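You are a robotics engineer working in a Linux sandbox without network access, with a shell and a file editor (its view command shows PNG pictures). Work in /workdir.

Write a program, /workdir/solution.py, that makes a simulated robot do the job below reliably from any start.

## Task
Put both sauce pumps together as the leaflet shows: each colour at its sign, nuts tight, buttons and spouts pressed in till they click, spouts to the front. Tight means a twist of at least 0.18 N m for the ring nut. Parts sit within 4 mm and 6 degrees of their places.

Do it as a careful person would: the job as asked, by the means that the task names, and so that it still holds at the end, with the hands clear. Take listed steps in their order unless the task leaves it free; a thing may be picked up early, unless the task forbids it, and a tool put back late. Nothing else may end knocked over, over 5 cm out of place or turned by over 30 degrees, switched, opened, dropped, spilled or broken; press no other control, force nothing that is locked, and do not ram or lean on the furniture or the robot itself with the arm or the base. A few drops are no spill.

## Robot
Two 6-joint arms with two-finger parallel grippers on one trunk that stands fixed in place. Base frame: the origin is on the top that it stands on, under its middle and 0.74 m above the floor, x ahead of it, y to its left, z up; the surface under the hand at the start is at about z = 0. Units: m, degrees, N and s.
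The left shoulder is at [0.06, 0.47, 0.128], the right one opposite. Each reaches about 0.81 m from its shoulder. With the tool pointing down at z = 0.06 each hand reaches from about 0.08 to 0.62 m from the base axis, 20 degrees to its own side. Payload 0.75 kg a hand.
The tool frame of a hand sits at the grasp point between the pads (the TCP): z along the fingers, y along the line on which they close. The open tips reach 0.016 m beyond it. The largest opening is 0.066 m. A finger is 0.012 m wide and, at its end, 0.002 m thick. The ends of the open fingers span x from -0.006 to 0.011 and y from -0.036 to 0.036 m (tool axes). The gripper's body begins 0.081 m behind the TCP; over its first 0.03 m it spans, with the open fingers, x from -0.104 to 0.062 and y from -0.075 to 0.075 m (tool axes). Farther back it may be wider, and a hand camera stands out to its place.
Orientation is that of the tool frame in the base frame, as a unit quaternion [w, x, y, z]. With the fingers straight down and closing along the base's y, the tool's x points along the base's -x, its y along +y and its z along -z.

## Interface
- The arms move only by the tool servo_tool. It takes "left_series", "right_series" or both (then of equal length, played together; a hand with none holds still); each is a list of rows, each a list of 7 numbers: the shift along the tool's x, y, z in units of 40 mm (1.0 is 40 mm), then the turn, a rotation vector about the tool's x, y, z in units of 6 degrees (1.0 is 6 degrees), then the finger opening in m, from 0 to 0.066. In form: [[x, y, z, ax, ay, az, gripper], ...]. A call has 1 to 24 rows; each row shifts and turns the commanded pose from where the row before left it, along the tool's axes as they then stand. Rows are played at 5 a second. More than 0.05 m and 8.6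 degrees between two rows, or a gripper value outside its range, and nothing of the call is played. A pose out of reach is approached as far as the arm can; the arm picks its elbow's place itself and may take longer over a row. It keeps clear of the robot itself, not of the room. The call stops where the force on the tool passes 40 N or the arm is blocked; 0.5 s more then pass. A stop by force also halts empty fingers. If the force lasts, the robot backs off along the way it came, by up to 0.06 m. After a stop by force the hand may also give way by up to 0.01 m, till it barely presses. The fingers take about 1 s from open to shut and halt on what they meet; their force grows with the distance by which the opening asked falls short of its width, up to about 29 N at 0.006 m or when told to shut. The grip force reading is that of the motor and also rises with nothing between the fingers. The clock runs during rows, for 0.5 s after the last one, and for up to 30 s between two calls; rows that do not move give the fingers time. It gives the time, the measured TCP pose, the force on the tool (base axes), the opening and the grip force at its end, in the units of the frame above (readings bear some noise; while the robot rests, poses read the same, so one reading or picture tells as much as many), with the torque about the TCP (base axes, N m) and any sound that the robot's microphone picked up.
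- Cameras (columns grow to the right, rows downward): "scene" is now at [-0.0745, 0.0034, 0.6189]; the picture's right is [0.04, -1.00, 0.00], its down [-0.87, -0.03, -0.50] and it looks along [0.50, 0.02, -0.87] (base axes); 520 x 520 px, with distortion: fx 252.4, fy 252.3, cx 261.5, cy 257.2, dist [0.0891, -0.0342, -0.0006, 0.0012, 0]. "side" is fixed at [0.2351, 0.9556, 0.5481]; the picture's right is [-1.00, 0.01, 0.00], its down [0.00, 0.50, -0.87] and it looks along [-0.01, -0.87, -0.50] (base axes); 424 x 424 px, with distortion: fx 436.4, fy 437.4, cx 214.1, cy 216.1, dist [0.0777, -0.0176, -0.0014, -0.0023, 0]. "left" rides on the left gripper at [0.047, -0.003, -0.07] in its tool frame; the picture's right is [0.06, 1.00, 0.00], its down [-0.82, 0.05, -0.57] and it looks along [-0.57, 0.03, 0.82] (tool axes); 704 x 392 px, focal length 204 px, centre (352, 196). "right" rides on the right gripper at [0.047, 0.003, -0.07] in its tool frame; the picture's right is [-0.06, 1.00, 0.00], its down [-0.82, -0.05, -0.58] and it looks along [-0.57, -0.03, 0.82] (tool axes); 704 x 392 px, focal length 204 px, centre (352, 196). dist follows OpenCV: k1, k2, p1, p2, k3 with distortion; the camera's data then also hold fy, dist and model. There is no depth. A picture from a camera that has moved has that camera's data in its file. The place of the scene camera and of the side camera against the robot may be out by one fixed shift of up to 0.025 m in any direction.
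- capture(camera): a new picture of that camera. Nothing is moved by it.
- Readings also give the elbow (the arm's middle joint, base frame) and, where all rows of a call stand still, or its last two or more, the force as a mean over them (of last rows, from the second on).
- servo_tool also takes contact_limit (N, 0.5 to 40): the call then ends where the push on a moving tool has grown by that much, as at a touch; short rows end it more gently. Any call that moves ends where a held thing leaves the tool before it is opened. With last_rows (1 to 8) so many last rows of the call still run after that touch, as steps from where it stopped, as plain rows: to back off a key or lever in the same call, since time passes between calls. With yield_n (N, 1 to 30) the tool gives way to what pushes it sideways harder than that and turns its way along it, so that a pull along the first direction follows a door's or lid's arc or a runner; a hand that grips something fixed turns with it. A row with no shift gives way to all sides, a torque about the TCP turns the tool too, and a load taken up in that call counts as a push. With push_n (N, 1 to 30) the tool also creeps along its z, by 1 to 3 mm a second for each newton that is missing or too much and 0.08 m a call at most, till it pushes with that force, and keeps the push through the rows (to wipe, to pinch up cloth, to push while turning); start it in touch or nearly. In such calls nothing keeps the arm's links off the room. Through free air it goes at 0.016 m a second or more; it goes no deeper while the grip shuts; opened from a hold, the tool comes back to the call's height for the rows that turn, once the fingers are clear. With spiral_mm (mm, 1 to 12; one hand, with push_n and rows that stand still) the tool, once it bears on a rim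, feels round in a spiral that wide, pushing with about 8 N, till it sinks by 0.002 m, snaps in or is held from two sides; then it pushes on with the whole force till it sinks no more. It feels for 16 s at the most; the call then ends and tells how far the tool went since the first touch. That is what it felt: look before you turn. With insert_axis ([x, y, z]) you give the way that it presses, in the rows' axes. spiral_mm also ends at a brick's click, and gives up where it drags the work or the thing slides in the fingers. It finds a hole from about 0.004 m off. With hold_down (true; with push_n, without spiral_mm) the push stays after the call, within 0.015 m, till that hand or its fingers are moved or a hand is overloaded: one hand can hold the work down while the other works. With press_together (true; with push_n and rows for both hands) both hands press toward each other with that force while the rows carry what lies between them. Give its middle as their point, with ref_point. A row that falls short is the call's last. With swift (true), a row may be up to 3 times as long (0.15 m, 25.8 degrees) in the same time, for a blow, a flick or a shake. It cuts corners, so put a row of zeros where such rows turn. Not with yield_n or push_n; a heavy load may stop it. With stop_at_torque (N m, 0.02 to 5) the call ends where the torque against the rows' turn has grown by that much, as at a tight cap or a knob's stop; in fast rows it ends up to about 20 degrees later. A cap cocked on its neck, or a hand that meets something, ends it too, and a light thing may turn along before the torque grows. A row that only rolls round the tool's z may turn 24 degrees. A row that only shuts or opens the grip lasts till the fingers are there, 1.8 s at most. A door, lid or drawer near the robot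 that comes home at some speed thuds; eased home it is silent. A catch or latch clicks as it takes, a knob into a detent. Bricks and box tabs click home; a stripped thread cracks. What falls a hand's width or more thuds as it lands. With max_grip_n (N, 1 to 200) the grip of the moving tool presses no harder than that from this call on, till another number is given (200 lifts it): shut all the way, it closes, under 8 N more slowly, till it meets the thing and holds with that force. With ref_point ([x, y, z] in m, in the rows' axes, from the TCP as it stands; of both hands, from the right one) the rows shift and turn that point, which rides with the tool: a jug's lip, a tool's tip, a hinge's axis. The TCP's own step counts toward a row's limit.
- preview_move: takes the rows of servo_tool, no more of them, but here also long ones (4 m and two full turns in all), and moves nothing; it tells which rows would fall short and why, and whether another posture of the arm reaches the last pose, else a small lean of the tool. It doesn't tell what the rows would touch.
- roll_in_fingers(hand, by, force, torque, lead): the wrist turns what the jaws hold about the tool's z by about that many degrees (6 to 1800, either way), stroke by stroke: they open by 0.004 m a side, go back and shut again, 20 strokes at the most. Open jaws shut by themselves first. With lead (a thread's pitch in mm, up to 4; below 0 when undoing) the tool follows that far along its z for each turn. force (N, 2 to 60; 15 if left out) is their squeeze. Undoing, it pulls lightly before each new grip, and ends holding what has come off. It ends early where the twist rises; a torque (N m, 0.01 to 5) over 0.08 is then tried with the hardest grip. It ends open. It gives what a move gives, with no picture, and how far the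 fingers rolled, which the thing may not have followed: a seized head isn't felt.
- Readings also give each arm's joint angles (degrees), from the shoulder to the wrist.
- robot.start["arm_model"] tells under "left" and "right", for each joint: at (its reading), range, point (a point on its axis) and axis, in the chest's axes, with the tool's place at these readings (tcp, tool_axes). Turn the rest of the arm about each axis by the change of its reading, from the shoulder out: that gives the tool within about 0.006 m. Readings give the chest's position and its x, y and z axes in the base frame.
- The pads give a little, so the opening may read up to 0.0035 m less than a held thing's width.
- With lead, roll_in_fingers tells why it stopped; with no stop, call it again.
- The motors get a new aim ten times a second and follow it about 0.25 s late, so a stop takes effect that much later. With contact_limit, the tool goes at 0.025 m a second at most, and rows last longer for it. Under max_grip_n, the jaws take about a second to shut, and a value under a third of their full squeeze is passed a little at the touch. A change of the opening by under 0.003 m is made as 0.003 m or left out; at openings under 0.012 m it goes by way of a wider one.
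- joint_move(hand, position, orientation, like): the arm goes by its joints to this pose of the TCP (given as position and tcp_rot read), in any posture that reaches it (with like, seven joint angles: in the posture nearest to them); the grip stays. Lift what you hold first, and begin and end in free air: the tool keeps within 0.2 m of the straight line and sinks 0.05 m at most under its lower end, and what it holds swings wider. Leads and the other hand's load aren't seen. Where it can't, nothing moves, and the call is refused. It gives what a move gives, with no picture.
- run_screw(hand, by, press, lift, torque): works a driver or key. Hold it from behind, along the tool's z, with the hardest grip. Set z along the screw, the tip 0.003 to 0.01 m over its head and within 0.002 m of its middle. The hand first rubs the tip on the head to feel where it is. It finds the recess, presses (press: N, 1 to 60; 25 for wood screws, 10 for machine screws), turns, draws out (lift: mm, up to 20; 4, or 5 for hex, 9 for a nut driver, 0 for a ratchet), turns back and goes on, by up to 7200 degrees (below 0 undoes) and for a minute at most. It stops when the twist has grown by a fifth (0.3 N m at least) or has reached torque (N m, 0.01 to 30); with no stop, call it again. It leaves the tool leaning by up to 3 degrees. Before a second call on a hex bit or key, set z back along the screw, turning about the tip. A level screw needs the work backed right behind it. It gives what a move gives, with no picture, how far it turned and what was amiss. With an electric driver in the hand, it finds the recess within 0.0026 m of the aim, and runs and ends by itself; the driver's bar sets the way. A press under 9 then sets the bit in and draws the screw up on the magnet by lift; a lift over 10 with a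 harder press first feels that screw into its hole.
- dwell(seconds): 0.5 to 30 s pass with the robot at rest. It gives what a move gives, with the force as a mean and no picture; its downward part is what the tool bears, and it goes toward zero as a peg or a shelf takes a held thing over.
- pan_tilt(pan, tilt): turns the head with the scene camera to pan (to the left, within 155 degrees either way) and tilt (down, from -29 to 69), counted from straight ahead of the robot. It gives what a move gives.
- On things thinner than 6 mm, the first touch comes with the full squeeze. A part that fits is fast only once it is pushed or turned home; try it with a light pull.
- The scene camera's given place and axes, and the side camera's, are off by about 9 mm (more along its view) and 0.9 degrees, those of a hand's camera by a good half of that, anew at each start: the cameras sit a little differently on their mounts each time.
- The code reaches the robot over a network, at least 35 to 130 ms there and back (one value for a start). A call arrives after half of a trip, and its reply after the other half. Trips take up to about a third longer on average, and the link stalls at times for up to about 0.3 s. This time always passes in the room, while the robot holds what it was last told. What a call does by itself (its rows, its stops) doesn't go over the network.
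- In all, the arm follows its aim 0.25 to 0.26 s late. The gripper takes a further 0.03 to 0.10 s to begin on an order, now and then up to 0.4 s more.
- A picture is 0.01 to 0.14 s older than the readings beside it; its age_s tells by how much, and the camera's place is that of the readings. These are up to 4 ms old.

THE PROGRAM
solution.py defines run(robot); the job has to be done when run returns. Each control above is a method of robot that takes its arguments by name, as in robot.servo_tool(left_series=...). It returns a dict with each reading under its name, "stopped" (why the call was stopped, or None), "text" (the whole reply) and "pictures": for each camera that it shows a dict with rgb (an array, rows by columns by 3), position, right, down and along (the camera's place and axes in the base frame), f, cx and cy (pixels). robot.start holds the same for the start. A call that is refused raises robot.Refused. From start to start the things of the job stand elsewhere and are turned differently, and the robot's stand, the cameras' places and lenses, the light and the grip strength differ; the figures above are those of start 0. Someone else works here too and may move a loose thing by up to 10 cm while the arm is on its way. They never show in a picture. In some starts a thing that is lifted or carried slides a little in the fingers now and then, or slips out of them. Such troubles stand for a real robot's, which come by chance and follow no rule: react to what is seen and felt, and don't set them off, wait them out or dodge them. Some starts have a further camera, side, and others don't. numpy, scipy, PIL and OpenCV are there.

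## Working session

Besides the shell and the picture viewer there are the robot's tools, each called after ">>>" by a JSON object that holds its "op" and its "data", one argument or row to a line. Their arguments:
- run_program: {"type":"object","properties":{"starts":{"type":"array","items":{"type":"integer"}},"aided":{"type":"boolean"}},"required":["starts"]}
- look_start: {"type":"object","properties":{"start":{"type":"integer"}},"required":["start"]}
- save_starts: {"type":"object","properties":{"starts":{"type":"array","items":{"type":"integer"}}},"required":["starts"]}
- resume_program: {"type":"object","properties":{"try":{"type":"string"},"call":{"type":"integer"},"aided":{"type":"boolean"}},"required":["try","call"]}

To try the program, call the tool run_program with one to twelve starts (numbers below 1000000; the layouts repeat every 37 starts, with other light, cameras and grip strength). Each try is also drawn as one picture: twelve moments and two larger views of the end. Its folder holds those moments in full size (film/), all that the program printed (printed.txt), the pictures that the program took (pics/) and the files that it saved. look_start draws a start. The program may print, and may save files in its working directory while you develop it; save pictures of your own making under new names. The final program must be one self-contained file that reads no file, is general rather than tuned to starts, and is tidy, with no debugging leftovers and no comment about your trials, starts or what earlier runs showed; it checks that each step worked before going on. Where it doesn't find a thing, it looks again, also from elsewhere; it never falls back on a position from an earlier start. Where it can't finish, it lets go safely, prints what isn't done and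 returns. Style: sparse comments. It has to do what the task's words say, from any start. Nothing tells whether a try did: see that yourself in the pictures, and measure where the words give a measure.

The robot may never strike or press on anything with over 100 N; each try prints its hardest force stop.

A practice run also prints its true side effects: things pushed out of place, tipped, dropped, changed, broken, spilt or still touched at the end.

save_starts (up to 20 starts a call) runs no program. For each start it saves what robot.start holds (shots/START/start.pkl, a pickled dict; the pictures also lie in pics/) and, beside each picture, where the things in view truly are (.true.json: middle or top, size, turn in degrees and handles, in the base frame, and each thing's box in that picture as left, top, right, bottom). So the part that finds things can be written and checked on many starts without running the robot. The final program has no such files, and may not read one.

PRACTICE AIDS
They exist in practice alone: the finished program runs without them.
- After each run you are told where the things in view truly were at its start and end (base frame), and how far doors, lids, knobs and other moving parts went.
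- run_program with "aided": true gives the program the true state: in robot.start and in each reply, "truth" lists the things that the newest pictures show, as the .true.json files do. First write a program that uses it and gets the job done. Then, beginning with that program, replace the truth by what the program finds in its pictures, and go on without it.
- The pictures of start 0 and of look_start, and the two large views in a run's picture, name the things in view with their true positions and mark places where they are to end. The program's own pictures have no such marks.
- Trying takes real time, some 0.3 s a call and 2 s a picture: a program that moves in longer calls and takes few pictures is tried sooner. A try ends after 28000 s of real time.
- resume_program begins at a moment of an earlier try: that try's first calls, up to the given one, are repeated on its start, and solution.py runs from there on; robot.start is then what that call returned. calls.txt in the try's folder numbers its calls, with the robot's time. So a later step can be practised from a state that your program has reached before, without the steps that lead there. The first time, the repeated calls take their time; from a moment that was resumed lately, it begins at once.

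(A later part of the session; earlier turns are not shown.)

```bash
cd /workdir; sed -n 281,515p src/e_parts.py; cat src/f_room.py
```

```text
def coil_score(spring, view, shifts):
    """How well the spring's outline parts a busy patch of the picture from calm surroundings, at each shift."""
    points = spring.at(np.vstack([circle(36) * 0.0125 + z * UP for z in (0.0007, 0.0493)]))
    corners = points[cv2.convexHull(np.float32(view.project(points)), returnPoints=False)[:, 0]]
    outline = np.vstack([spaced(a, b, 0.002) for a, b in zip(corners, np.roll(corners, 1, 0))])
    uv = view.project(outline)
    out = unit(np.roll(uv, 1, 0) - np.roll(uv, -1, 0))[:, ::-1] * [-1, 1]
    out *= np.sign(dot(out, uv - uv.mean(0)))[:, None]
    uv = view.project(outline + shifts[:, None])
    busy = [np.minimum(pick(view.maps['texture'], uv + k * out) / 3.5, 1) for k in (-5, -1, 4, 7)]
    return (np.minimum(*busy[:2]) - np.mean(busy[2:], 0)).mean(1)


def coil_pattern(spring, view, shifts):
    """The light and dark of the spring's upper coils, at each shift."""
    points = np.vstack([circle(48) * 0.0118 + z * UP for z in np.arange(0.025, 0.053, 0.0007)])
    return unit(view.read('ripple', spring.at(points) + shifts[:, None]))


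def close_score(thing, view, blockers, shifts=UNMOVED):
    """How well a part suits a close picture at each of these shifts."""
    if thing.kind.name == 'ball':
        return ball_score(thing.p + shifts, [view])
    if thing.kind.name != 'spring':
        return edge_score(thing, [view], blockers, shifts)
    outline = coil_score(thing, view, shifts)
    return outline if thing.pattern is None else outline / 2 + coil_pattern(thing, view, shifts) @ thing.pattern


def seated_score(thing, view, blockers):
    """Over 1 where the picture shows a part in its seat. Balls and springs are seen from right above, down in the barrel."""
    if thing.kind.name not in SUNK:
        return edge_score(thing, [view], blockers, np.arange(-2, 3)[:, None] * UP / 1000).max() / 0.22
    height = 0.0 if thing.kind.name == 'ball' else 0.048
    rings = view.read('white', thing.p + height * UP + circle(24) * np.arange(0.0055, 0.0151, 0.0005)[:, None, None])
    if thing.kind.name == 'ball':
        return np.median(rings[0]) / np.median(rings[10]) / 1.5
    glints = (np.maximum.accumulate(rings[8:]) - rings[8:]).max(0)
    return np.median(np.abs(np.diff(rings[10:15:2], 2))) / 0.72 + glints.mean() / 0.34


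def finish_score(thing, views, blockers):
    points = thing.at(thing.kind.marrow)
    values = np.concatenate([v.read(thing.kind.finish, points)[v.shows(points, blockers)] for v in views])
    return values.sum() / 255 / (len(values) + 1)


def fit(thing, views, blockers, spread, capture=(0.002, 0.001, 0.0005, 0.0005), frame=np.eye(3), pivot=None):
    """Moves the thing onto the edges in the pictures. spread: how far it may shift and turn about the frame's axes."""
    p0, R0, x = thing.p, thing.R, np.zeros(6)
    pivot = thing.at(thing.kind.core if thing.kind else np.zeros(3)) if pivot is None else pivot
    for reach in capture:
        J, miss, weight = [np.zeros((0, 6))], [[]], [[]]
        for v in views:
            points, along = thing.edges(v, blockers)
            if len(points) < 4:
                continue
            normal = along[:, ::-1] * [-1, 1]
            sigma = max(reach * v.f / norm(pivot - v.C), 0.8)
            steps = np.arange(-np.ceil(2.5 * sigma), np.ceil(2.5 * sigma) + 0.1, 0.5)
            uv = v.project(points)[:, None] + steps[:, None] * normal[:, None]
            edges = pick(v.maps['edges'], uv)
            strength = np.sqrt(np.maximum(dot(edges, doubled(along)[:, None]), 0) * norm(edges, axis=2))
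            left, middle, right = strength[:, :-2], strength[:, 1:-1], strength[:, 2:]
            appeal = (middle > left) * (middle >= right) * pick(v.free, uv[:, 1:-1]) * middle / (middle + 3)
            appeal = appeal * np.exp(-0.5 * (steps[1:-1] / sigma) ** 2)
            best = np.arange(len(points)), appeal.argmax(1)
            a, b, c = left[best], middle[best], right[best]
            offset = steps[1:-1][best[1]] + 0.25 * (c - a) / np.maximum(2 * b - a - c, 1e-6)
            P = (points - v.C) @ v.R
            by_point = v.f / P[:, 2:] * np.c_[normal, -dot(normal, P[:, :2]) / P[:, 2]] @ v.R.T
            J.append(np.c_[by_point @ frame, np.cross(points - pivot - frame @ x[:3], by_point) @ frame] / sigma)
            miss.append(np.clip(offset, -9 * sigma, 9 * sigma) / sigma)
            weight.append((appeal[best] > 0) * (b / (b + 1.5)) ** 2)
        J, miss, weight, step = np.vstack(J), np.concatenate(miss), np.concatenate(weight), np.zeros(6)
        prior = 1 / np.asarray(spread) ** 2
        for scale in (1.5, 1.0, 0.6, 0.6):
            w = weight / (1 + ((miss - J @ step) / scale) ** 2) ** 2
            step = np.linalg.solve(J.T @ (w[:, None] * J) + np.diag(prior), J.T @ (w * miss) - prior * x)
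        x = x + step
        D = turn(frame @ x[3:])
        thing.p, thing.R = pivot + frame @ x[:3] + D @ (p0 - pivot), D @ R0


def polished(thing, view, blockers, spread, frame=np.eye(3), pivot=None):
    """The thing fitted to a close picture, with its score."""
    guesses = [thing.put(thing.p, thing.R @ rz(a)) for a in rad([0] if thing.shape.round else [0, -3, 3, -6, 6])]
    for guess in guesses:
        if thing.kind.name in SUNK:
            shifts = grid(*np.linspace(-1, 1, 7) * np.minimum(spread[:3, None], 0.0015)).reshape(-1, 3) @ frame.T
            scores = close_score(guess, view, blockers, shifts)
            guess.p = guess.p + shifts[scores > scores.max() - 0.03].mean(0)
        else:
            fit(guess, [view], blockers, spread, (0.0015, 0.001, 0.0005, 0.0003), frame, pivot)
        guess.score = close_score(guess, view, blockers)[0]
    return max(guesses, key=lambda guess: guess.score - 0.4 * norm(turn_of(guess.R @ thing.R.T)))


def displaced(a, b):
    return norm(a.at(a.kind.core) - b.at(b.kind.core)) > 0.0045 or between(a.R[:, 2], b.R[:, 2]) > 4.5


def in_fingers(sat, view, pad, across, touched=False):
    """Where a held part is now that sat in the fingers in these ways: it may have slid down or swung about the pads,
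    and if it has touched something, it may have been pushed up."""
    down = unit(across * across[2] - UP)
    frame = np.c_[np.cross(across, down), across, down]
    shifts = grid([-0.001, 0, 0.001], [0], np.arange(-0.009 if touched else -0.001, 0.024, 0.001)).reshape(-1, 3)
    guesses, per_metre, per_degree = [], *{'spring': (3, 0.012), 'spout': (3, 0.004)}.get(sat[0].kind.name, (2, 0.003))
    for angle in np.arange(-36, 37, 3):
        swung = sat[0].turned(turn(across * rad(angle)), pad)
        doubt = np.abs(shifts) @ [15, 0, per_metre] + per_degree * abs(angle) + (angle != 0) * (0.02 if touched else 0.1)
        scores = close_score(swung, view, [], shifts @ frame.T) - doubt
        guesses.append((scores.max(), doubt[scores.argmax()], swung.copy(frame @ shifts[scores.argmax()])))
    stays = [polished(thing, view, [], HELD * [1, 1, 0.1, 1, 1, 1], frame, pad) for thing in sat]
    best = max(stays, key=lambda stay: stay.score)
    bar = best.score + 0.03
    for _, doubt, guess in sorted(guesses, key=lambda guess: -guess[0])[:3]:
        guess = polished(guess, view, [], HELD, frame, pad)
        if guess.score - doubt > bar and all(displaced(guess, stay) for stay in stays):
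            best, bar = guess, guess.score - doubt
    return best


def grid(xs, ys, zs):
    return np.stack(np.meshgrid(xs, ys, zs, indexing='ij'), -1)


def flat_shifts(reach):
    return grid(*[np.arange(-reach, reach + 1e-4, 0.0015)] * 2, [0]).reshape(-1, 3)


def finish_map(views, finish, points, blockers):
    """How much of a finish the pictures agree on at these points, and how many of them show each point."""
    flat = points.reshape(-1, 3)
    total, count = np.zeros((2, len(flat)))
    for v in views:
        near = np.flatnonzero(norm(flat - v.C, axis=1) < 0.55)
        near = near[v.shows(flat[near], blockers)]
        total[near] += v.read(finish, flat[near]) / 255
        count[near] += 1
    return (total / (count + 0.7)).reshape(points.shape[:-1]), count.reshape(points.shape[:-1])


def find_stand(views):
    points = grid(np.arange(0.03, 0.55, 0.004), np.arange(-0.4, 0.4, 0.004), [Stand.HEIGHT])[:, :, 0]
    radius = np.hypot(*np.mgrid[-13:14, -13:14]) * 0.004
    ring, beyond = (radius > 0.026) & (radius < 0.038), (radius > 0.043) & (radius < 0.052) | (radius < 0.014)
    best = {}
    for colour in Stand.NECKS:
        match = cv2.filter2D(finish_map(views, colour, points, [])[0], -1, ring / ring.sum() - beyond / beyond.sum())
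        peaks = match == ndimage.maximum_filter(match, 9)
        best[colour] = sorted(zip(match[peaks], map(tuple, points[peaks])), reverse=True)[:5]
    pairs = [(min(a, b), np.array(red), np.array(yellow)) for a, red in best['red'] for b, yellow in best['yellow']
             if abs(norm(np.subtract(red, yellow)) - 0.12) < 0.012]
    score, red, yellow = max(pairs, key=lambda pair: pair[0], default=(0, 0, 0))
    if score < STAND_IN_SIGHT:
        raise Trouble('the stand is not in sight')
    R = rz(np.arctan2(*(yellow - red)[1::-1]))
    stand = Thing(Stand(), red - R @ Stand.NECKS['red'], R)
    fit(stand, [v for v in views if v.C[2] > 0.2], [], [0.005] * 3 + [0.005, 0.005, 0.05], (0.003, 0.002, 0.001, 0.0005, 0.0005))
    stand.score = score
    return stand


def settle(kind, seed, views, blockers, floor, lying):
    """The best way for a part to rest with its core near the seed."""
    span = np.arange(-0.009, 0.01, 0.002 if kind.name == 'ball' else 0.003)
    lengthwise = np.arange(-0.024, 0.025, 0.003) if lying or not kind.shape.round else span
    tried = []
    for R, height in kind.stances(lying):
        heading = R[:, 2 if lying else 0]
        shifts = grid(lengthwise, span, [0]).reshape(-1, 3) @ rz(np.arctan2(heading[1], heading[0])).T
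        thing = Thing(kind.shape, np.r_[seed[:2], floor + height] - R @ kind.core, R, kind)
        tried.append(shifted(thing, views if kind.name == 'ball' else views[:5], blockers, shifts))
    return max(tried, key=lambda thing: thing.score * (0.1 + finish_score(thing, views, blockers)))


def refine(thing, views, blockers):
    kind = thing.kind
    if kind.name == 'ball':
        shifts = grid(*[np.arange(-0.002, 0.0021, 0.0005)] * 2, [-0.001, 0, 0.001]).reshape(-1, 3)
        scores = ball_score(thing.at(kind.core) + shifts, views)
        thing.p, thing.score = thing.p + shifts[scores > scores.max() - 0.03].mean(0), scores.max()
    else:
        fit(thing, views, blockers, LOOSE)
        thing.score = edge_score(thing, views, blockers)[0]
        thing.score *= np.sqrt(finish_score(thing, views, blockers))


def shifted(thing, views, blockers, shifts):
    """The thing at that one of the shifts where it suits the pictures best."""
    scores = ball_score(thing.p + shifts, views) if thing.kind is KINDS['ball'] else edge_score(thing, views, blockers, shifts)
    best = thing.copy(shifts[scores.argmax()])
    best.score = scores.max()
    return best


def reconsidered(thing, views, blockers):
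    """The best of a long part's places, as it may have been fitted end for end, or somewhat along itself."""
    heading = thing.R[:, 2 if thing.shape.round else 0]
    shifts = grid(np.arange(-0.012, 0.0121, 0.0015), *[[-0.0015, 0, 0.0015]] * 2).reshape(-1, 3) @ rz(np.arctan2(heading[1], heading[0])).T
    guesses = [shifted(thing.turned(rz(angle), thing.middle), views, blockers, shifts) for angle in rad([-3, 3, 177, 183])]
    for guess in guesses:
        refine(guess, views, blockers)
    return max([thing] + guesses, key=lambda guess: guess.score)


def search(kind, views, blockers, taken, ground, lying, tries):
    """Likely places of a part on a grid of ground points and outside the taken blocks, the best first."""
    height = kind.stances(lying)[0][1]
    points = ground + height * UP
    share = finish_map(views, kind.finish, points, blockers)[0]
    size = {'ball': 0.8, 'nut': 0.5, 'barrel': 3.5}.get(kind.name, 1.5)
    share = blur(share, size) - 0.8 * blur(share, 1.5 * size + 2)
    peaks = (share == ndimage.maximum_filter(share, 5)) & (share > 0.02)
    seeds = points[peaks][np.argsort(-share[peaks])]
    found = []
    for seed in seeds[gap(seeds, taken) > 0.002][:tries]:
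        near = watching(views, seed, blockers)
        if near:
            found.append(settle(kind, seed, near, blockers, seed[2] - height, lying))
            refine(found[-1], near, blockers)
            if found[-1].score > 0.15 and (lying or not kind.shape.round):
                found[-1] = reconsidered(found[-1], near, blockers)
    found = [thing for thing in found if gap(thing.at(kind.marrow), taken).min() > 0.002]
    return sorted(found, key=lambda thing: -thing.score)


def gap(points, blocks):
    return np.min([b.distance(points) for b in blocks] + [np.ones(points.shape[:-1])], 0)


# ---------------------------------------------------------------- the room

TABLE = (0.02, 0.62, -0.68, 0.68)
ROBOT = [post(0, 0, 0.06, 0.04), post(-0.02, 0, 0.045, 0.7),
         *(post(*shoulder(side)[:2], *size) for side in (1, -1) for size in ((0.115, 0.04), (0.075, 0.16)))]
WANTED = {'red button': 1, 'yellow button': 1, 'red plunger': 1, 'yellow plunger': 1, 'nut': 2, 'barrel': 2,
          'spout': 2, 'spring': 2, 'ball': 2}
SURE = {'red button': 0.48, 'yellow button': 0.48, 'spout': 0.33, 'spring': 0.22, 'ball': 0.5}


def upright(thing):
    return thing.R[2, 2] > 0.9


def sure(thing):
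    return thing.score > SURE.get(thing.kind.name, 0.31)


def find_trays(views, blockers, floor):
    points = grid(np.arange(0.05, 0.6, 0.004), np.arange(-0.66, 0.66, 0.004), [floor + 0.008])[:, :, 0]
    wood, count = finish_map(views, 'wood', points, blockers)
    bare = np.where(count > 0, 0.5 - wood, 0)
    cells, matches = np.moveaxis(np.mgrid[-46:47, -46:47], 0, -1) * 0.004, []
    yaws = rad(np.arange(-45, 45, 3))
    for yaw in yaws:
        out = np.abs(cells @ rz(yaw)[:2, :2]).max(-1) - Tray.HALF
        inner, outer = (out < 0) & (out > -0.02), (out > 0) & (out < 0.02)
        matches.append(cv2.filter2D(bare, -1, inner / inner.sum() - outer / outer.sum(), borderType=cv2.BORDER_CONSTANT))
    matches, trays = np.array(matches), []
    for _ in range(2):
        k, i, j = np.unravel_index(matches.argmax(), matches.shape)
        if matches[k, i, j] > 0.25:
            trays.append(Thing(Tray(), [*points[i, j, :2], floor], rz(yaws[k])))
            fit(trays[-1], views, blockers, [0.004, 0.004, 1e-4, 1e-3, 1e-3, 0.03])
        matches[:, norm(points - points[i, j], axis=2) < 0.24] = 0
    return trays


def find_walls(views, blockers, floor):
    """The table stands in a corner: its far edge and its right edge are at the walls."""
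    walls = []
    for axis, sign, ways, across in ((0, 1, np.arange(0.56, 0.9, 0.004), np.arange(-0.5, -0.2, 0.01)),
                                     (1, -1, np.arange(0.52, 0.9, 0.004), np.arange(0.22, 0.58, 0.01))):
        points = np.moveaxis(grid(*[sign * ways, across][::1 - 2 * axis], [floor])[:, :, 0], axis, 0)
        wood = np.percentile(finish_map(views, 'wood', points, blockers)[0], 75, axis=1) > 0.3
        edge = ways[np.argmin(np.r_[wood[:-1], False])]
        walls.append(Block(np.eye(3)[axis] * sign * (edge + 2), [2, 2, 2]))
    return walls + [Block(walls[0].middle + [-0.09, 0, 2.22], [2, 2, 2])]


def find_leaflet(points):
    """The leaflet is the leaning plane that holds most of the points that were seen."""
    points, tip, best = points[(points[:, 2] > 0.02) & (points[:, 2] < 0.27) & (points[:, 0] > 0.33)], rad(30), []
    for yaw in rad(np.arange(-50, 50, 0.5)):
        R = rz(yaw) @ ry(tip)
        depth = points @ R[:, 0]
        counts, bins = np.histogram(depth, np.arange(0, 0.7, 0.003))
        best.append((counts.max(), bins[counts.argmax()] + 0.0015, yaw))
    count, depth, yaw = max(best)
    if count < 40:
        return []
    R = rz(yaw) @ ry(tip)
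    across = np.sort((points @ R[:, 1])[np.abs(points @ R[:, 0] - depth) < 0.003])
    low, high = max(np.split(across, np.flatnonzero(np.diff(across) > 0.045) + 1), key=len)[[1, -2]]
    foot = depth * np.tan(tip)
    return [Block(R @ [depth + 0.1, (low + high) / 2, foot + 0.11], [0.1, (high - low) / 2 + 0.03, 0.22], R)]


def find_cloth(views, blockers, floor):
    levels = floor + np.arange(0.015, 0.14, 0.02)
    points = grid(np.arange(0.3, 0.64, 0.008), np.arange(-0.5, 0.3, 0.008), levels)
    solid = finish_map(views, 'yellow', points, blockers)[0] > 0.55
    heap = ndimage.binary_opening(ndimage.binary_closing(solid[..., 0], iterations=2), iterations=3)
    top = ndimage.maximum_filter((solid * levels).max(2), 3) + 0.015
    inner = ndimage.binary_erosion(heap)[::3, ::3]
    return [post(x, y, 0.018, z) for (x, y, _), z in zip(points[::3, ::3, 0][inner], top[::3, ::3][inner])]


class Room:
    """What is known of the things on the table."""

    def __init__(self, views, points):
        self.stand = find_stand(views)
        self.surveyed_stand, self.floor = self.stand.copy(), self.stand.p[2] - Stand.HEIGHT
        self.walls = find_walls(views, [self.stand], self.floor)
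        self.cloth = find_cloth(views, [self.stand], self.floor)
        self.fixed = [Block([0, 0, self.floor - 1.002], [2, 2, 1]), *self.walls, *find_leaflet(points), *ROBOT]
        self.trays, self.loose, self.fitted, self.holders, self.vacant = [], [], [], [], []

    def find_parts(self, views):
        """Finds the trays and the loose parts anew. Returns doubtful places by kind."""
        self.trays = find_trays(views, [self.stand], self.floor)
        self.loose = [thing for thing in self.loose if thing.p[2] > self.stand.p[2] - 0.02]
        return {name: self.look_for(KINDS[name], views, TABLE) for name in WANTED}

    def move_stand(self, new):
        """What sits in the stand goes along with it."""
        for thing in self.fitted + [t for t in self.loose if t.p[2] > self.stand.p[2] - 0.02]:
            moved = thing.seen_from(self.stand.p, self.stand.R).carried_to(new.p, new.R)
            thing.p, thing.R = moved.p, moved.R
        self.stand.p, self.stand.R = new.p, new.R

    def find_stand_again(self, views):
        guesses = [self.surveyed_stand.copy()]
        with contextlib.suppress(Trouble):
            guesses.append(find_stand(views))
        for guess in guesses:
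            blockers = [t.seen_from(self.stand.p, self.stand.R).carried_to(guess.p, guess.R) for t in self.fitted]
            near = watching(views, guess.p + 0.02 * UP, [])
            fit(guess, near, blockers, [0.003, 0.003, 0.001, 1e-5, 1e-5, 0.02])
            guess.score = edge_score(guess, near, blockers)[0]
        self.surveyed_stand = max(guesses, key=lambda guess: guess.score)
        self.move_stand(self.surveyed_stand)

    def blocks(self, without=None):
        things = [self.stand, *self.trays, *self.loose, *self.fitted]
        return self.fixed + self.cloth + self.holders + [b for t in things if t is not without for b in t.blocks]

    def blockers(self, without=None, solid=('barrel', 'nut')):
        return [self.stand] + [t for t in self.loose + self.fitted if t is not without and t.kind.name in solid]

    def floor_at(self, points):
        """The height of the table, a tray or the stand's plate under these points."""
        levels = [(tray, Tray.FLOOR) for tray in self.trays] + [(self.stand, Stand.HEIGHT)]
        return self.floor + np.max([height * (np.abs((points - t.p) @ t.R)[..., :2] < t.shape.HALF).all(-1) for t, height in levels], 0)

    def missing(self, kind):
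        return WANTED[kind.name] - sum(t.kind is kind for t in self.loose + self.fitted)

    def look_for(self, kind, views, area):
        """Adds the parts of this kind that are missing and show within area (x from, to, y from, to). Returns doubtful places."""
        ground = grid(np.arange(*area[:2], 0.004), np.arange(*area[2:], 0.004), [0.0])[:, :, 0]
        ground[..., 2], doubts = self.floor_at(ground), []
        for lying, tries in ((False, 6), (True, 8), (False, 30)):
            if self.missing(kind) > 0 and (kind.may_lie or not lying):
                taken = self.fixed + [b for t in [self.stand] + self.loose + self.fitted for b in t.blocks]
                taken += self.cloth * (kind.finish == 'yellow') + self.holders * (kind.name != 'spout')
                taken += [post(*p[:2], 0.008, 0.2) for name, p in self.vacant if name == kind.name]
                for thing in search(kind, views, self.blockers(), taken, ground, lying, tries):
                    if gap(thing.at(kind.marrow), [b for t in self.loose for b in t.blocks]).min() > 0.002:
                        (self.loose if sure(thing) and self.missing(kind) > 0 else doubts).append(thing)
        if kind.name == 'spout':
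            self.holders += [post(*t.p[:2], 0.012, self.floor + 0.03) for t in self.loose if t.kind is kind and upright(t)]
        places = [thing.at(kind.core) for thing in sorted(doubts, key=lambda thing: -thing.score)]
        return [place for k, place in enumerate(places) if all(norm(place - other) > 0.04 for other in places[:k])]
```

```bash
cd /workdir; cat src/g_arm.py src/h_plan.py
```

```text
# ---------------------------------------------------------------- arms

def finger_spheres():
    """x, distance outward from the pad, z and radius, in mm."""
    spheres = [(x, 18, -66, 16) for x in (-13, 3, 19)]
    for z in (15, 11, 7, 2, -4, -11, -19, -28, -39, -51):
        t = (16 - z) / 54
        r, low, high = 1.5 + 8.5 * t, -2.5 - 19 * t, 10 + 16 * t
        spheres += [(x, 1 + 14.5 * t, z, r) for x in np.linspace(low + r, high - r, 3)]
    return np.array(spheres) / 1000


FINGER_SPHERES = finger_spheres()
BODY_SPHERES = np.array([*((x, y, -88, 19) for x in (-11, 11) for y in np.linspace(-66, 66, 7)), (50, 0, -84, 17),
                         (32, 0, -100, 18), (-88, -12, -122, 30), (-88, 12, -122, 30), (-52, 0, -122, 28),
                         (0, 0, -125, 42), (0, 0, -160, 42), (0, 0, -200, 50)]) / 1000
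PAD = np.array([0.0035, 0.0, 0.010])
FRICTION_LAG = rad([0.15, 0.6, 0.45, 0.2, 0.25, 0.2])
RELUCTANCE = np.array([0.2, 1.0, 1.0, 0.05, 0.05, 0.1])
REST = rad([15, -25, 90, 0, 110, 0])


def eased(rows):
    """Shares of a way for about so many rows, with shorter ones at both ends."""
    steps = np.r_[0.5, np.ones(int(np.ceil(max(rows - 1.3, 0)))), 0.5, 0.3] if rows > 1 else np.ones(1)
    return np.cumsum(steps) / steps.sum()


def clearances(middles, radii, blocks):
    """The gap between each set of spheres and each block, up to 0.05 m."""
    gaps = np.full((len(middles), len(blocks)), 0.05)
    low, high = middles.min((0, 1)), middles.max((0, 1))
    groups = np.array_split(np.arange(len(radii)), max(len(radii) // 24, 1))
    centres = np.stack([middles[:, g].mean(1) for g in groups], 1)
    reach = np.stack([(norm(middles[:, g] - centres[:, i, None], axis=2) + radii[g]).max(1) for i, g in enumerate(groups)], 1)
    for k, block in enumerate(blocks):
        near = block.distance(centres) - reach < 0.03
        for i in np.flatnonzero(near.any(0)):
            rows, g = np.flatnonzero(near[:, i]), groups[i]
            gaps[rows, k] = np.minimum(gaps[rows, k], (block.distance(middles[rows[:, None], g]) - radii[g]).min(1))
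    return gaps


class Arm:
    """One arm, moved in true coordinates; the joints' sag and friction are allowed for."""

    def __init__(self, rig, name):
        self.rig, self.name, self.side = rig, name, SIDE[name]
        self.errors = np.zeros(15)
        self.opening, self.held, self.grasped = OPEN, None, None
        self.aim, self.rows, self.view = None, 0, None

    def reading(self, key):
        return np.array(self.rig.reply[f'{self.name}_{key}'], float)

    def told_pose(self):
        return self.reading('position'), Rotation.from_quat(np.roll(self.reading('tcp_rot'), -1)).as_matrix()

    def told_joints(self):
        """The joint readings, sharpened by the finer reading of the TCP."""
        q = rad(self.reading('joint angles')[[0, 1, 3, 4, 5, 6]])
        (p, R), (p0, R0) = self.told_pose(), forward(self.side, q)[:2]
        J = self.jacobian(q, np.zeros(3))
        A = np.vstack([J[:3] * 8, J[3:], np.eye(6)])
        return q + np.linalg.lstsq(A, np.r_[(p - p0) * 8, turn_of(R @ R0.T), np.zeros(6)], rcond=None)[0]

    def jacobian(self, q, point):
        p, R = forward(self.side, q + 1e-6 * np.eye(7, 6))[:2]
        p = p + R @ point
        return np.c_[p[:6] - p[6], turn_of(R[:6] @ R[6].T)].T / 1e-6

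    @property
    def q(self):
        return self.told_joints() + self.errors[:6]

    def pose_at(self, q):
        p, R = forward(self.side, q)[:2]
        return p + self.errors[12:], R

    @property
    def pose(self):
        return self.pose_at(self.q)

    def at(self, point):
        p, R = self.pose
        return p + R @ point

    @property
    def width(self):
        return float(self.reading('grip_width'))

    def solve(self, p, R, slack=0.0):
        return inverse(self.side, p - self.errors[12:], R, slack)

    def spheres(self, q, opening, load=None):
        """Middles and radii of spheres that cover the arm, and the points of a load, at many joint positions."""
        p, R, elbow, wrist = forward(self.side, q)
        fingers = FINGER_SPHERES + [0, opening / 2, 0, 0]
        hand = np.vstack([fingers, fingers * [1, -1, 1, 1], BODY_SPHERES])
        if load is not None:
            hand = np.vstack([np.c_[load, np.full(len(load), 0.001)], hand])
        along = np.linspace(0.2, 1, 5)[:, None]
        middles = np.hstack([p[:, None] + hand[:, :3] @ np.swapaxes(R, 1, 2), wrist[:, None] + along * (elbow - wrist)[:, None]])
        return middles + self.errors[12:], np.r_[hand[:, 3], 0.045, 0.045, 0.045, 0.045, 0.055]

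    def blocks(self, q):
        p, R, elbow, wrist = forward(self.side, q)
        return [Block(p + R @ [-0.02, 0, -0.11], [0.09, 0.085, 0.13], R),
                Block((elbow + wrist) / 2, [0.045, 0.19], swing(UP, unit(wrist - elbow)))]

    def command(self, q, way):
        """What the motors have to be told to bring the joints to q, moving the given ways."""
        upper, fore, hand = np.sin([q[1] + 0.196, q[1] + q[2], q[1] + q[2] + q[4]])
        sag = rad([0, 1.05 * upper + 0.76 * fore + 0.3 * hand - 0.15, 0.42 * fore + 0.3 * hand, 0, 0, 0])
        return q - self.errors[:6] - sag + way * (FRICTION_LAG + [0, 0.45, 0.3, 0, 0, 0] * np.abs(sag))

    def anchor(self):
        """Makes the commanded pose known again, as is needed after a stop or after many rows. For free air only."""
        q = self.command(self.q, 0)
        p, R = forward(self.side, q)[:2]
        try:
            self.rig.call('joint_move', hand=self.name, position=p.tolist(), like=np.insert(deg(q), 2, 0).tolist(),
                          orientation=np.roll(Rotation.from_matrix(R).as_quat(), 1).tolist())
            self.aim, self.rows = (p, R), 0
        except Trouble as e:
            self.aim = self.aim or self.told_pose();dbg('STOP anchor refused', e)

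    def servo(self, rows, **options):
        return self.rig.call('servo_tool', **{self.name + '_series': rows}, **options)['stopped']

    def play(self, commands, **options):
        rows = []
        for q in commands:
            (p0, R0), (p1, R1) = self.aim, forward(self.side, q)[:2]
            w = turn_of(R0.T @ R1)
            n = int(max(norm(p1 - p0) / 0.048, norm(w) / rad(8.4))) + 1
            for k in range(n):
                shift = (R0 @ turn(w * k / n)).T @ (p1 - p0) / n
                rows.append([*(shift / 0.04).tolist(), *(deg(w) / n / 6).tolist(), float(self.opening)])
            self.aim = p1, R1
        self.rows += len(rows)
        for i in range(0, len(rows), 24):
            stopped = self.servo(rows[i:i + 24], **options)
            if stopped:
                self.aim, self.rows = self.told_pose(), np.inf
                return stopped
        return None

    def follow(self, path, way=0, **options):
        """Moves through joint positions, one a row, and comes to rest with the joints unloaded."""
        commands = []
        for q, step in zip(path, np.diff(np.vstack([self.q, path]), axis=0)):
            way = np.where(np.abs(step) > rad(0.03), np.sign(step), way)
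            commands.append(self.command(q, way))
        return self.play(commands + [commands[-1]] * 2 + [self.command(path[-1], 0)], **options)

    def sweep(self, corners, speed=0.04):
        """A path through these joint positions, easing in and out."""
        corners = np.vstack([self.q, corners])
        fine = np.vstack([corners[0], *(np.linspace(a, b, 9)[1:] for a, b in zip(corners, corners[1:]))])
        p, R = forward(self.side, fine)[:2]
        turned = norm(turn_of(R[1:] @ np.swapaxes(R[:-1], 1, 2)), axis=1)
        rows = np.r_[0, np.cumsum(np.maximum(norm(np.diff(p, axis=0), axis=1), turned / 3.3) + 1e-9)] / speed
        return np.array([np.interp(eased(rows[-1]) * rows[-1], rows, joint) for joint in fine.T]).T

    def line(self, p, R, speed=0.012):
        p0, R0 = self.pose
        w = turn_of(R @ R0.T)
        s = eased(max(norm(p - p0) / speed, norm(w) / (speed * 4)))[:, None]
        path = self.solve(p0 + (p - p0) * s, turn(w * s) @ R0, 2 * SLACK)
        if np.isnan(path).any() or np.abs(np.diff(np.vstack([self.q, path]), axis=0)).max() > 0.5:
            raise NoWay('out of reach')
        return path

    def glide(self, p, R, speed=0.012, **options):
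        return self.follow(self.line(p, R, speed), **options)

    def raised(self, q, rise):
        """Joint positions with the hand raised by the shoulder alone, which keeps its aim better than a straight move."""
        reach = norm((forward(self.side, q)[0] - shoulder(self.side))[..., :2], axis=-1, keepdims=True)
        return q - np.eye(6)[1] * rise / reach

    def steered(self, q, point, goal):
        """Joint positions near q that put a point of the tool at goal, with the elbow and the turntable left as they are."""
        q, joints = q.copy(), [1, 3, 4]
        for _ in range(3):
            p, R = self.pose_at(q)
            q[joints] += np.linalg.solve(self.jacobian(q, point)[:3, joints], goal - p - R @ point)
        return q

    def steer(self, point, goal, speed=0.003):
        """A short straight move of a point of the tool."""
        q, start = self.q, self.at(point)
        return self.follow([self.steered(q, point, start + share * (goal - start)) for share in eased(norm(goal - start) / speed)])

    def lift(self, rise):
        p, R = self.pose
        try:
            path = self.line(p + rise * UP, R)
        except NoWay:
            path = self.raised(self.q, rise * eased(rise / 0.012)[:, None])
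        self.follow(path)

    def hone(self, point, goal, R, within, rise=0.002):
        """Brings a point of the tool onto goal by small steps, mostly of the light joints."""
        for tries in range(11):
            q, (p, now) = self.q, self.pose
            miss, patience = goal - p - now @ point, 1 + 0.1 * tries
            if tries == 10 or norm(miss[:2]) < within * patience and abs(miss[2]) < rise * patience:
                return miss
            if self.rows > 20:
                self.anchor()
            far, high = norm(miss[:2]) > 0.004, abs(miss[2]) > rise * patience
            joints = np.array([1, far or high, far, 1, 1, 1])
            care = np.r_[1, 1, 1 if far or high else 0.02, [0.03 if far else 0.004] * 3]
            A = np.vstack([self.jacobian(q, point) * care[:, None] * joints,
                           np.diag(RELUCTANCE) * (0.01 if far else [0.3, 0.01, 1, 0.3, 0.3, 0.3])])
            self.follow([q + np.linalg.lstsq(A, np.r_[np.r_[miss, turn_of(R @ now.T)] * care, np.zeros(6)], rcond=None)[0]])

    def roll(self, goal, pivot, sink=0.0, step=rad(8), **options):
        """Turns the last joint as far as in goal while the pads stay on an upright axis through pivot."""
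        q, shares = self.q, np.linspace(0, 1, int(abs(goal - self.q)[5] / step) + 2)[1:]
        path = [self.steered(q + (goal - q) * s, PAD, pivot - sink * s * UP) for s in shares]
        return self.follow(path, np.eye(6)[1] * (sink > 0), **options)

    def grip(self, opening, force=200):
        self.opening = opening
        self.servo([[0.0] * 6 + [float(opening)]] * 2, max_grip_n=force)

    def look(self):
        picture = self.rig.call('capture', camera=self.name)['pictures'][self.name]
        self.view = View(picture, self.side, self.told_joints(), self.width, self.errors)
        return self.view

    def foreseen(self, q):
        """The last view as if it had been taken at other joint positions, to tell what would show from there."""
        view = copy.copy(self.view)
        view.q = q - self.errors[:6]
        view.place(self.errors)
        return view

    def route(self, goal, blocks):
        """Corners of a clear way through joint space."""
        start, dice = self.q, self.rig.dice
        load, gape = self.held and self.held.at(self.held.shape.cloud), max(self.opening, self.width)
        ends = clearances(*self.spheres(np.array([start, goal]), gape, load), blocks).min(0)
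        shares, best = np.linspace(0, 1, 9)[1:, None], None
        for spread in (0, 0.5, 1, 1, 2, 2):
            n = 24 if spread else 1
            corners = start + (goal - start) * np.sort(dice.choice([0, 0.1, 0.5, 0.9, 1], (n, 2, 1)), 1)
            corners += spread * rad(dice.normal([0, -10, -4, 0, 6, 0], [5, 6, 9, 8, 9, 4], (n, 1, 6)) * dice.uniform(0.3, 1.3, (n, 2, 1)))
            corners = np.clip(corners, JOINT_LOW, JOINT_HIGH) if spread else start + (goal - start) * np.array([[[1], [2]]]) / 3
            stops = np.hstack([np.tile(start, (n, 1, 1)), corners, np.tile(goal, (n, 1, 1))])
            steps = np.diff(stops, axis=1)
            path = (stops[:, :-1, None] + steps[:, :, None] * shares).reshape(-1, 6)
            gaps = clearances(*self.spheres(path, gape, load), blocks).reshape(n, -1, len(blocks))
            lack = np.maximum(np.minimum(ends - 0.002, 0.025) - gaps, 0).max((1, 2))
            cost = norm(steps * [1, 1, 1, 0.3, 0.4, 0.2], axis=2).sum(1) + 100 * lack
            k = cost.argmin()
            if best is None or cost[k] < best[0]:
                best = cost[k], lack[k], stops[k, 1:], (gaps[k] - np.minimum(ends - 0.003, 0.004)).min()
            if best[1] < 0.003:
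                break
        if best[3] < 0:
            raise NoWay('no clear way')
        return best[2]

    def travel(self, goal, blocks):
        path = self.sweep(self.route(goal, blocks), 0.03 if self.held else 0.04)
        if self.rows > 60:
            self.anchor()
        if self.follow(path):
            raise Trouble('the arm was stopped on its way')


class Rig:
    def __init__(self, robot):
        self.robot, self.reply = robot, robot.start
        self.arms = [Arm(self, name) for name in SIDE]
        self.clicks, self.dice = 0, np.random.default_rng(0)

    def call(self, tool, **arguments):
        try:
            reply = getattr(self.robot, tool)(**arguments)
        except self.robot.Refused as refusal:
            raise Trouble(f'{tool} was refused: {refusal}') from None
        self.clicks += any(sound in str(reply.get('heard')) for sound in ('snap', 'click'))
        if 'clock' in reply:
            self.reply = reply
        return reply


# x, y, z of the TCP, then yaw, pitch and lean of the left hand; the right one mirrors them.
SURVEY = [(0.30, 0.20, 0.30, -10, 15, 0), (0.44, 0.15, 0.25, -65, 5, 12), (0.37, 0.12, 0.25, -50, 10, 12),
          (0.25, 0.07, 0.25, -25, 10, -12), (0.15, 0.16, 0.25, -85, -5, 0), (0.19, 0.24, 0.25, -150, -5, 0),
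          (0.13, 0.19, 0.22, -10, 0, 4), (0.25, 0.16, 0.22, -70, 35, 15),
          (0.30, 0.25, 0.26, -115, 0, -10), (0.28, 0.30, 0.21, -50, -15, 0), (0.39, 0.27, 0.23, 15, -5, -18),
          (0.37, 0.33, 0.22, -25, 30, -15), (0.41, 0.41, 0.25, -20, 0, -5), (0.38, 0.41, 0.24, 50, 5, 0),
          (0.32, 0.38, 0.27, 85, -5, 10), (0.20, 0.29, 0.23, 35, 0, -10), (0.29, 0.43, 0.25, 15, -10, 0)]


def survey_joints(side, dice=None):
    places = np.array(SURVEY)
    if dice:
        places += dice.uniform(-1, 1, places.shape) * [0.03, 0.03, 0.01, 20, 8, 8] + [0, 0, 0.01, 0, 0, 0]
    return [inverse(side, np.array([x, side * y, z]), hand_down(side * yaw, pitch, side * lean)) for x, y, z, yaw, pitch, lean in places]


# ---------------------------------------------------------------- planning

# Height on the part at which the pads take it, and its width there.
GRIPS = {'barrel': (0.083, 0.038), 'ball': (0.0, 0.016), 'spring': (0.035, 0.026), 'plunger': (0.045, 0.010),
         'nut': (0.015, 0.052), 'button': (0.016, 0.038), 'spout': (0.038, 0.010)}
PITCHES = np.array([0, 8, 15, 22, 30, 37, 44, 50, 57, 63, 76, 90, 104])
PITCHES = np.r_[PITCHES, -PITCHES[1:]]
YAWS = np.arange(0, 360, 7.5)
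HOVER, HEADROOM, STROKE = 0.005, 0.022, rad(138)


def grip_point(thing):
    height, width = GRIPS[thing.kind.sort]
    if thing.kind.name == 'ball' or not upright(thing):
        return thing.at(min(height, 0.034) * UP) + (0.002 if width < 0.02 else 0) * UP
    return thing.at(height * UP)


def open_for(thing, play=0.018):
    return min(GRIPS[thing.kind.sort][1] + play, OPEN)


def combined(*values):
    return [a.ravel() for a in np.meshgrid(*values)]


def strain(q):
    """Grows as the joints near their limits."""
    return np.exp(-np.minimum(q - JOINT_LOW, JOINT_HIGH - q) / rad(5)).sum(-1)


def appraise(arm, stages, opening, blocks, load=None, margin=0.0):
    """The cost of having the arm pass through stages of joint positions; a load counts at the last of them."""
    q = np.array(stages)
    fine = np.isfinite(q).all((0, 2)) & (np.abs(np.diff(q, axis=0)) < 0.6).all((0, 2))
    cost = np.where(fine, strain(q).max(0) + (q[0, :, 5] ** 2 + q[0, :, 3] ** 2) / 40, np.inf)
    for k, stage in enumerate(q):
        left = np.flatnonzero(np.isfinite(cost))
        if len(left):
            gaps = clearances(*arm.spheres(stage[left], opening, load if k == len(q) - 1 else None), blocks) - margin
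            cost[left] += np.where(gaps.min(1) > -0.002, 2 * np.exp(-gaps / np.where(gaps > 0, 0.004, 0.0015)).sum(1), np.inf)
    return cost


def takes(arm, thing, blocks):
    """The best ways to take a thing, one for each angle against its axis: cost, hand position and axes."""
    ball, turns_freely = thing.kind.name == 'ball', thing.shape.round and upright(thing)
    yaw, pitch, off = combined(YAWS if turns_freely or ball else [0.0, 180.0], PITCHES, [0, -0.0025, 0.0025] if ball else [0])
    R = (np.eye(3) if ball else thing.R) @ hand_down(yaw, pitch)
    pitch, off, R = (values[R[:, 2, 2] < -0.5] for values in (pitch, off, R))
    p = grip_point(thing) - R @ PAD + off[:, None] * R[:, :, 0]
    stages = [arm.solve(p + rise * UP, R) for rise in (0, 0.02, 0.04)]
    cost = appraise(arm, stages + [arm.raised(stages[-1], 0.025)], open_for(thing), blocks)
    cost += 2 * (1 + R[:, 2, 2]) + 600 * np.abs(off)
    if not thing.shape.round:
        cost += 1.5 * (R[:, :, 0] @ thing.R[:, 0] > 0)
    groups = pitch if turns_freely or ball else np.arange(len(pitch))
    best = [np.flatnonzero(groups == g)[cost[groups == g].argmin()] for g in np.unique(groups)]
    return [(cost[k], p[k], R[k]) for k in sorted(best, key=cost.__getitem__) if np.isfinite(cost[k])]


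class Seat:
    """Where a part is to go: a point of a base, and the heights over it at which the part's origin comes in,
    is let go and rests. axes are the ways in which it may be turned there; rod is a plunger that it goes onto."""

    def __init__(self, base, point, heights, axes=rz(rad(YAWS)), colour=None, rod=None):
        self.base, self.point, self.heights, self.axes, self.colour, self.rod = base, point, heights, axes, colour, rod

    @property
    def entry(self):
        middle = self.base.at(self.point)
        return np.r_[(self.rod.at(PLUNGER.height * UP) if self.rod else middle)[:2], middle[2] + self.heights[0]]

    release, home = (property(lambda self, k=k: self.base.at(self.point) + self.heights[k] * UP) for k in (1, 2))


def spot_of(thing):
    return Seat(Thing(None, thing.p, np.eye(3)), 0 * UP, (0, 0, 0), thing.R[None])


def headroom(thing):
    return HEADROOM + (0.025 if thing.kind.name == 'nut' else 0)


def puts(arm, held, seat, blocks, slack=0.0):
    """The best way to put a held thing on a seat: cost and hand axes."""
    if held.kind.name == 'ball':
        R = hand_down(*combined(YAWS[::2], PITCHES[:10]))
    else:
        R = seat.axes @ held.R.T
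    low, high = (arm.solve(origin - R @ held.p, R, slack) for origin in (seat.release, seat.entry + HOVER * UP))
    cost = appraise(arm, [low, high, arm.raised(high, headroom(held))], open_for(held, 0.008), blocks, held.at(held.shape.cloud))
    tilt = np.arccos(np.clip(-R[:, 2, 2], -1, 1))
    if seat.colour and held.kind.name != 'ball':
        cost += np.where(tilt < rad(46) + slack, (tilt / rad(30)) ** 2 * np.where(R[:, 2, 0] > 0, 2, 1), np.inf)
    else:
        cost += tilt ** 2
    return cost.min(), R[cost.argmin()]


def best_carry(arm, thing, ways, seat, blocks):
    """Cost, hand position and axes for taking a thing so that it can be put on a seat."""
    best = np.inf, None, None
    for cost, p, R in ways:
        if cost < best[0]:
            best = min(best, (cost + puts(arm, thing.seen_from(p, R), seat, blocks)[0], p, R), key=lambda way: way[0])
    return best


def overhead(arm, eye, blocks):
    """Joint positions that have the hand's camera at eye with the spot below it in view."""
    yaw, pitch = combined(YAWS, [0, -8, -15, -22, -30, -40])
    R = hand_down(yaw, pitch)
    q = arm.solve(eye - R @ CAMERA, R)
    return q[np.argmin(appraise(arm, [q], OPEN, blocks, margin=0.018) + 0.1 * np.nan_to_num(norm(q - arm.q, axis=1)) - 0.03 * pitch)]


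def vantages(arm, point, blocks, blockers):
    """Up to three joint positions from which the hand's camera sees a point from close by and from different sides."""
    R = hand_down(*combined(YAWS[::2], np.arange(-30, 61, 15)))
    eyes = point - 0.23 * R @ ry(rad(-12))[:, 2]
    p, chosen = eyes - R @ CAMERA, []
    q = arm.solve(p, R)
    cost = np.where(p[:, 2] > point[2] + 0.11, appraise(arm, [q], OPEN, blocks, margin=0.018), np.inf)
    for k in np.flatnonzero(np.isfinite(cost)):
        cost[k] += 9 * any(thing.hides(point[None], eyes[k])[0] for thing in blockers)
    while len(chosen) < 3 and cost.min() < 8:
        chosen.append(q[cost.argmin()])
        cost += 9 * np.exp(-(norm(eyes - eyes[cost.argmin()], axis=1) / 0.07) ** 2)
    return chosen


def peeking(arm, q, seat, room, blocks):
    """Joint positions near q, with the wrist swung so that the held part does not hide its seat."""
    _, R, _, wrist = forward(arm.side, q)
    lean, pitch = combined([0, -10, 10], [0, -9, 9, -18, 18])
    R = R @ rx(rad(lean)) @ ry(rad(pitch))
    options = inverse(arm.side, wrist + HAND * R[..., 2], R, SLACK)
    cost = appraise(arm, [options], arm.width, blocks, arm.held.at(arm.held.shape.cloud), 0.015) + 0.04 * np.hypot(lean, pitch)
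    for k in np.flatnonzero(np.isfinite(cost)):
        view, blockers = arm.foreseen(options[k]), [arm.held.carried_to(*arm.pose_at(options[k])), *room.fitted]
        points = room.stand.edges(view, blockers)[0]
        cost[k] += 3 * np.exp(-len(points) / 60) + 2 * np.exp(-(norm(points - seat.base.at(seat.point), axis=1) < 0.045).sum() / 30)
        if seat.rod:
            cost[k] += 2 * np.mean(~view.shows(seat.rod.at(circle(12) * 0.005 + PLUNGER.height * UP), blockers[:1]))
    return options[cost.argmin()] if np.isfinite(cost.min()) else q


def free_roll(arm, q, blocks):
    """The ends of a stroke of the last joint, near its middle, in which the hand keeps clear."""
    for middle in rad(sorted(np.arange(-90, 91, 10), key=abs)):
        rolls = middle + STROKE * np.linspace(-0.5, 0.5, 12)
        if clearances(*arm.spheres(np.c_[np.tile(q[:5], (len(rolls), 1)), rolls], OPEN), blocks).min() > 0.015:
            return rolls[[0, -1]]
    raise NoWay('there is no room to turn')
```

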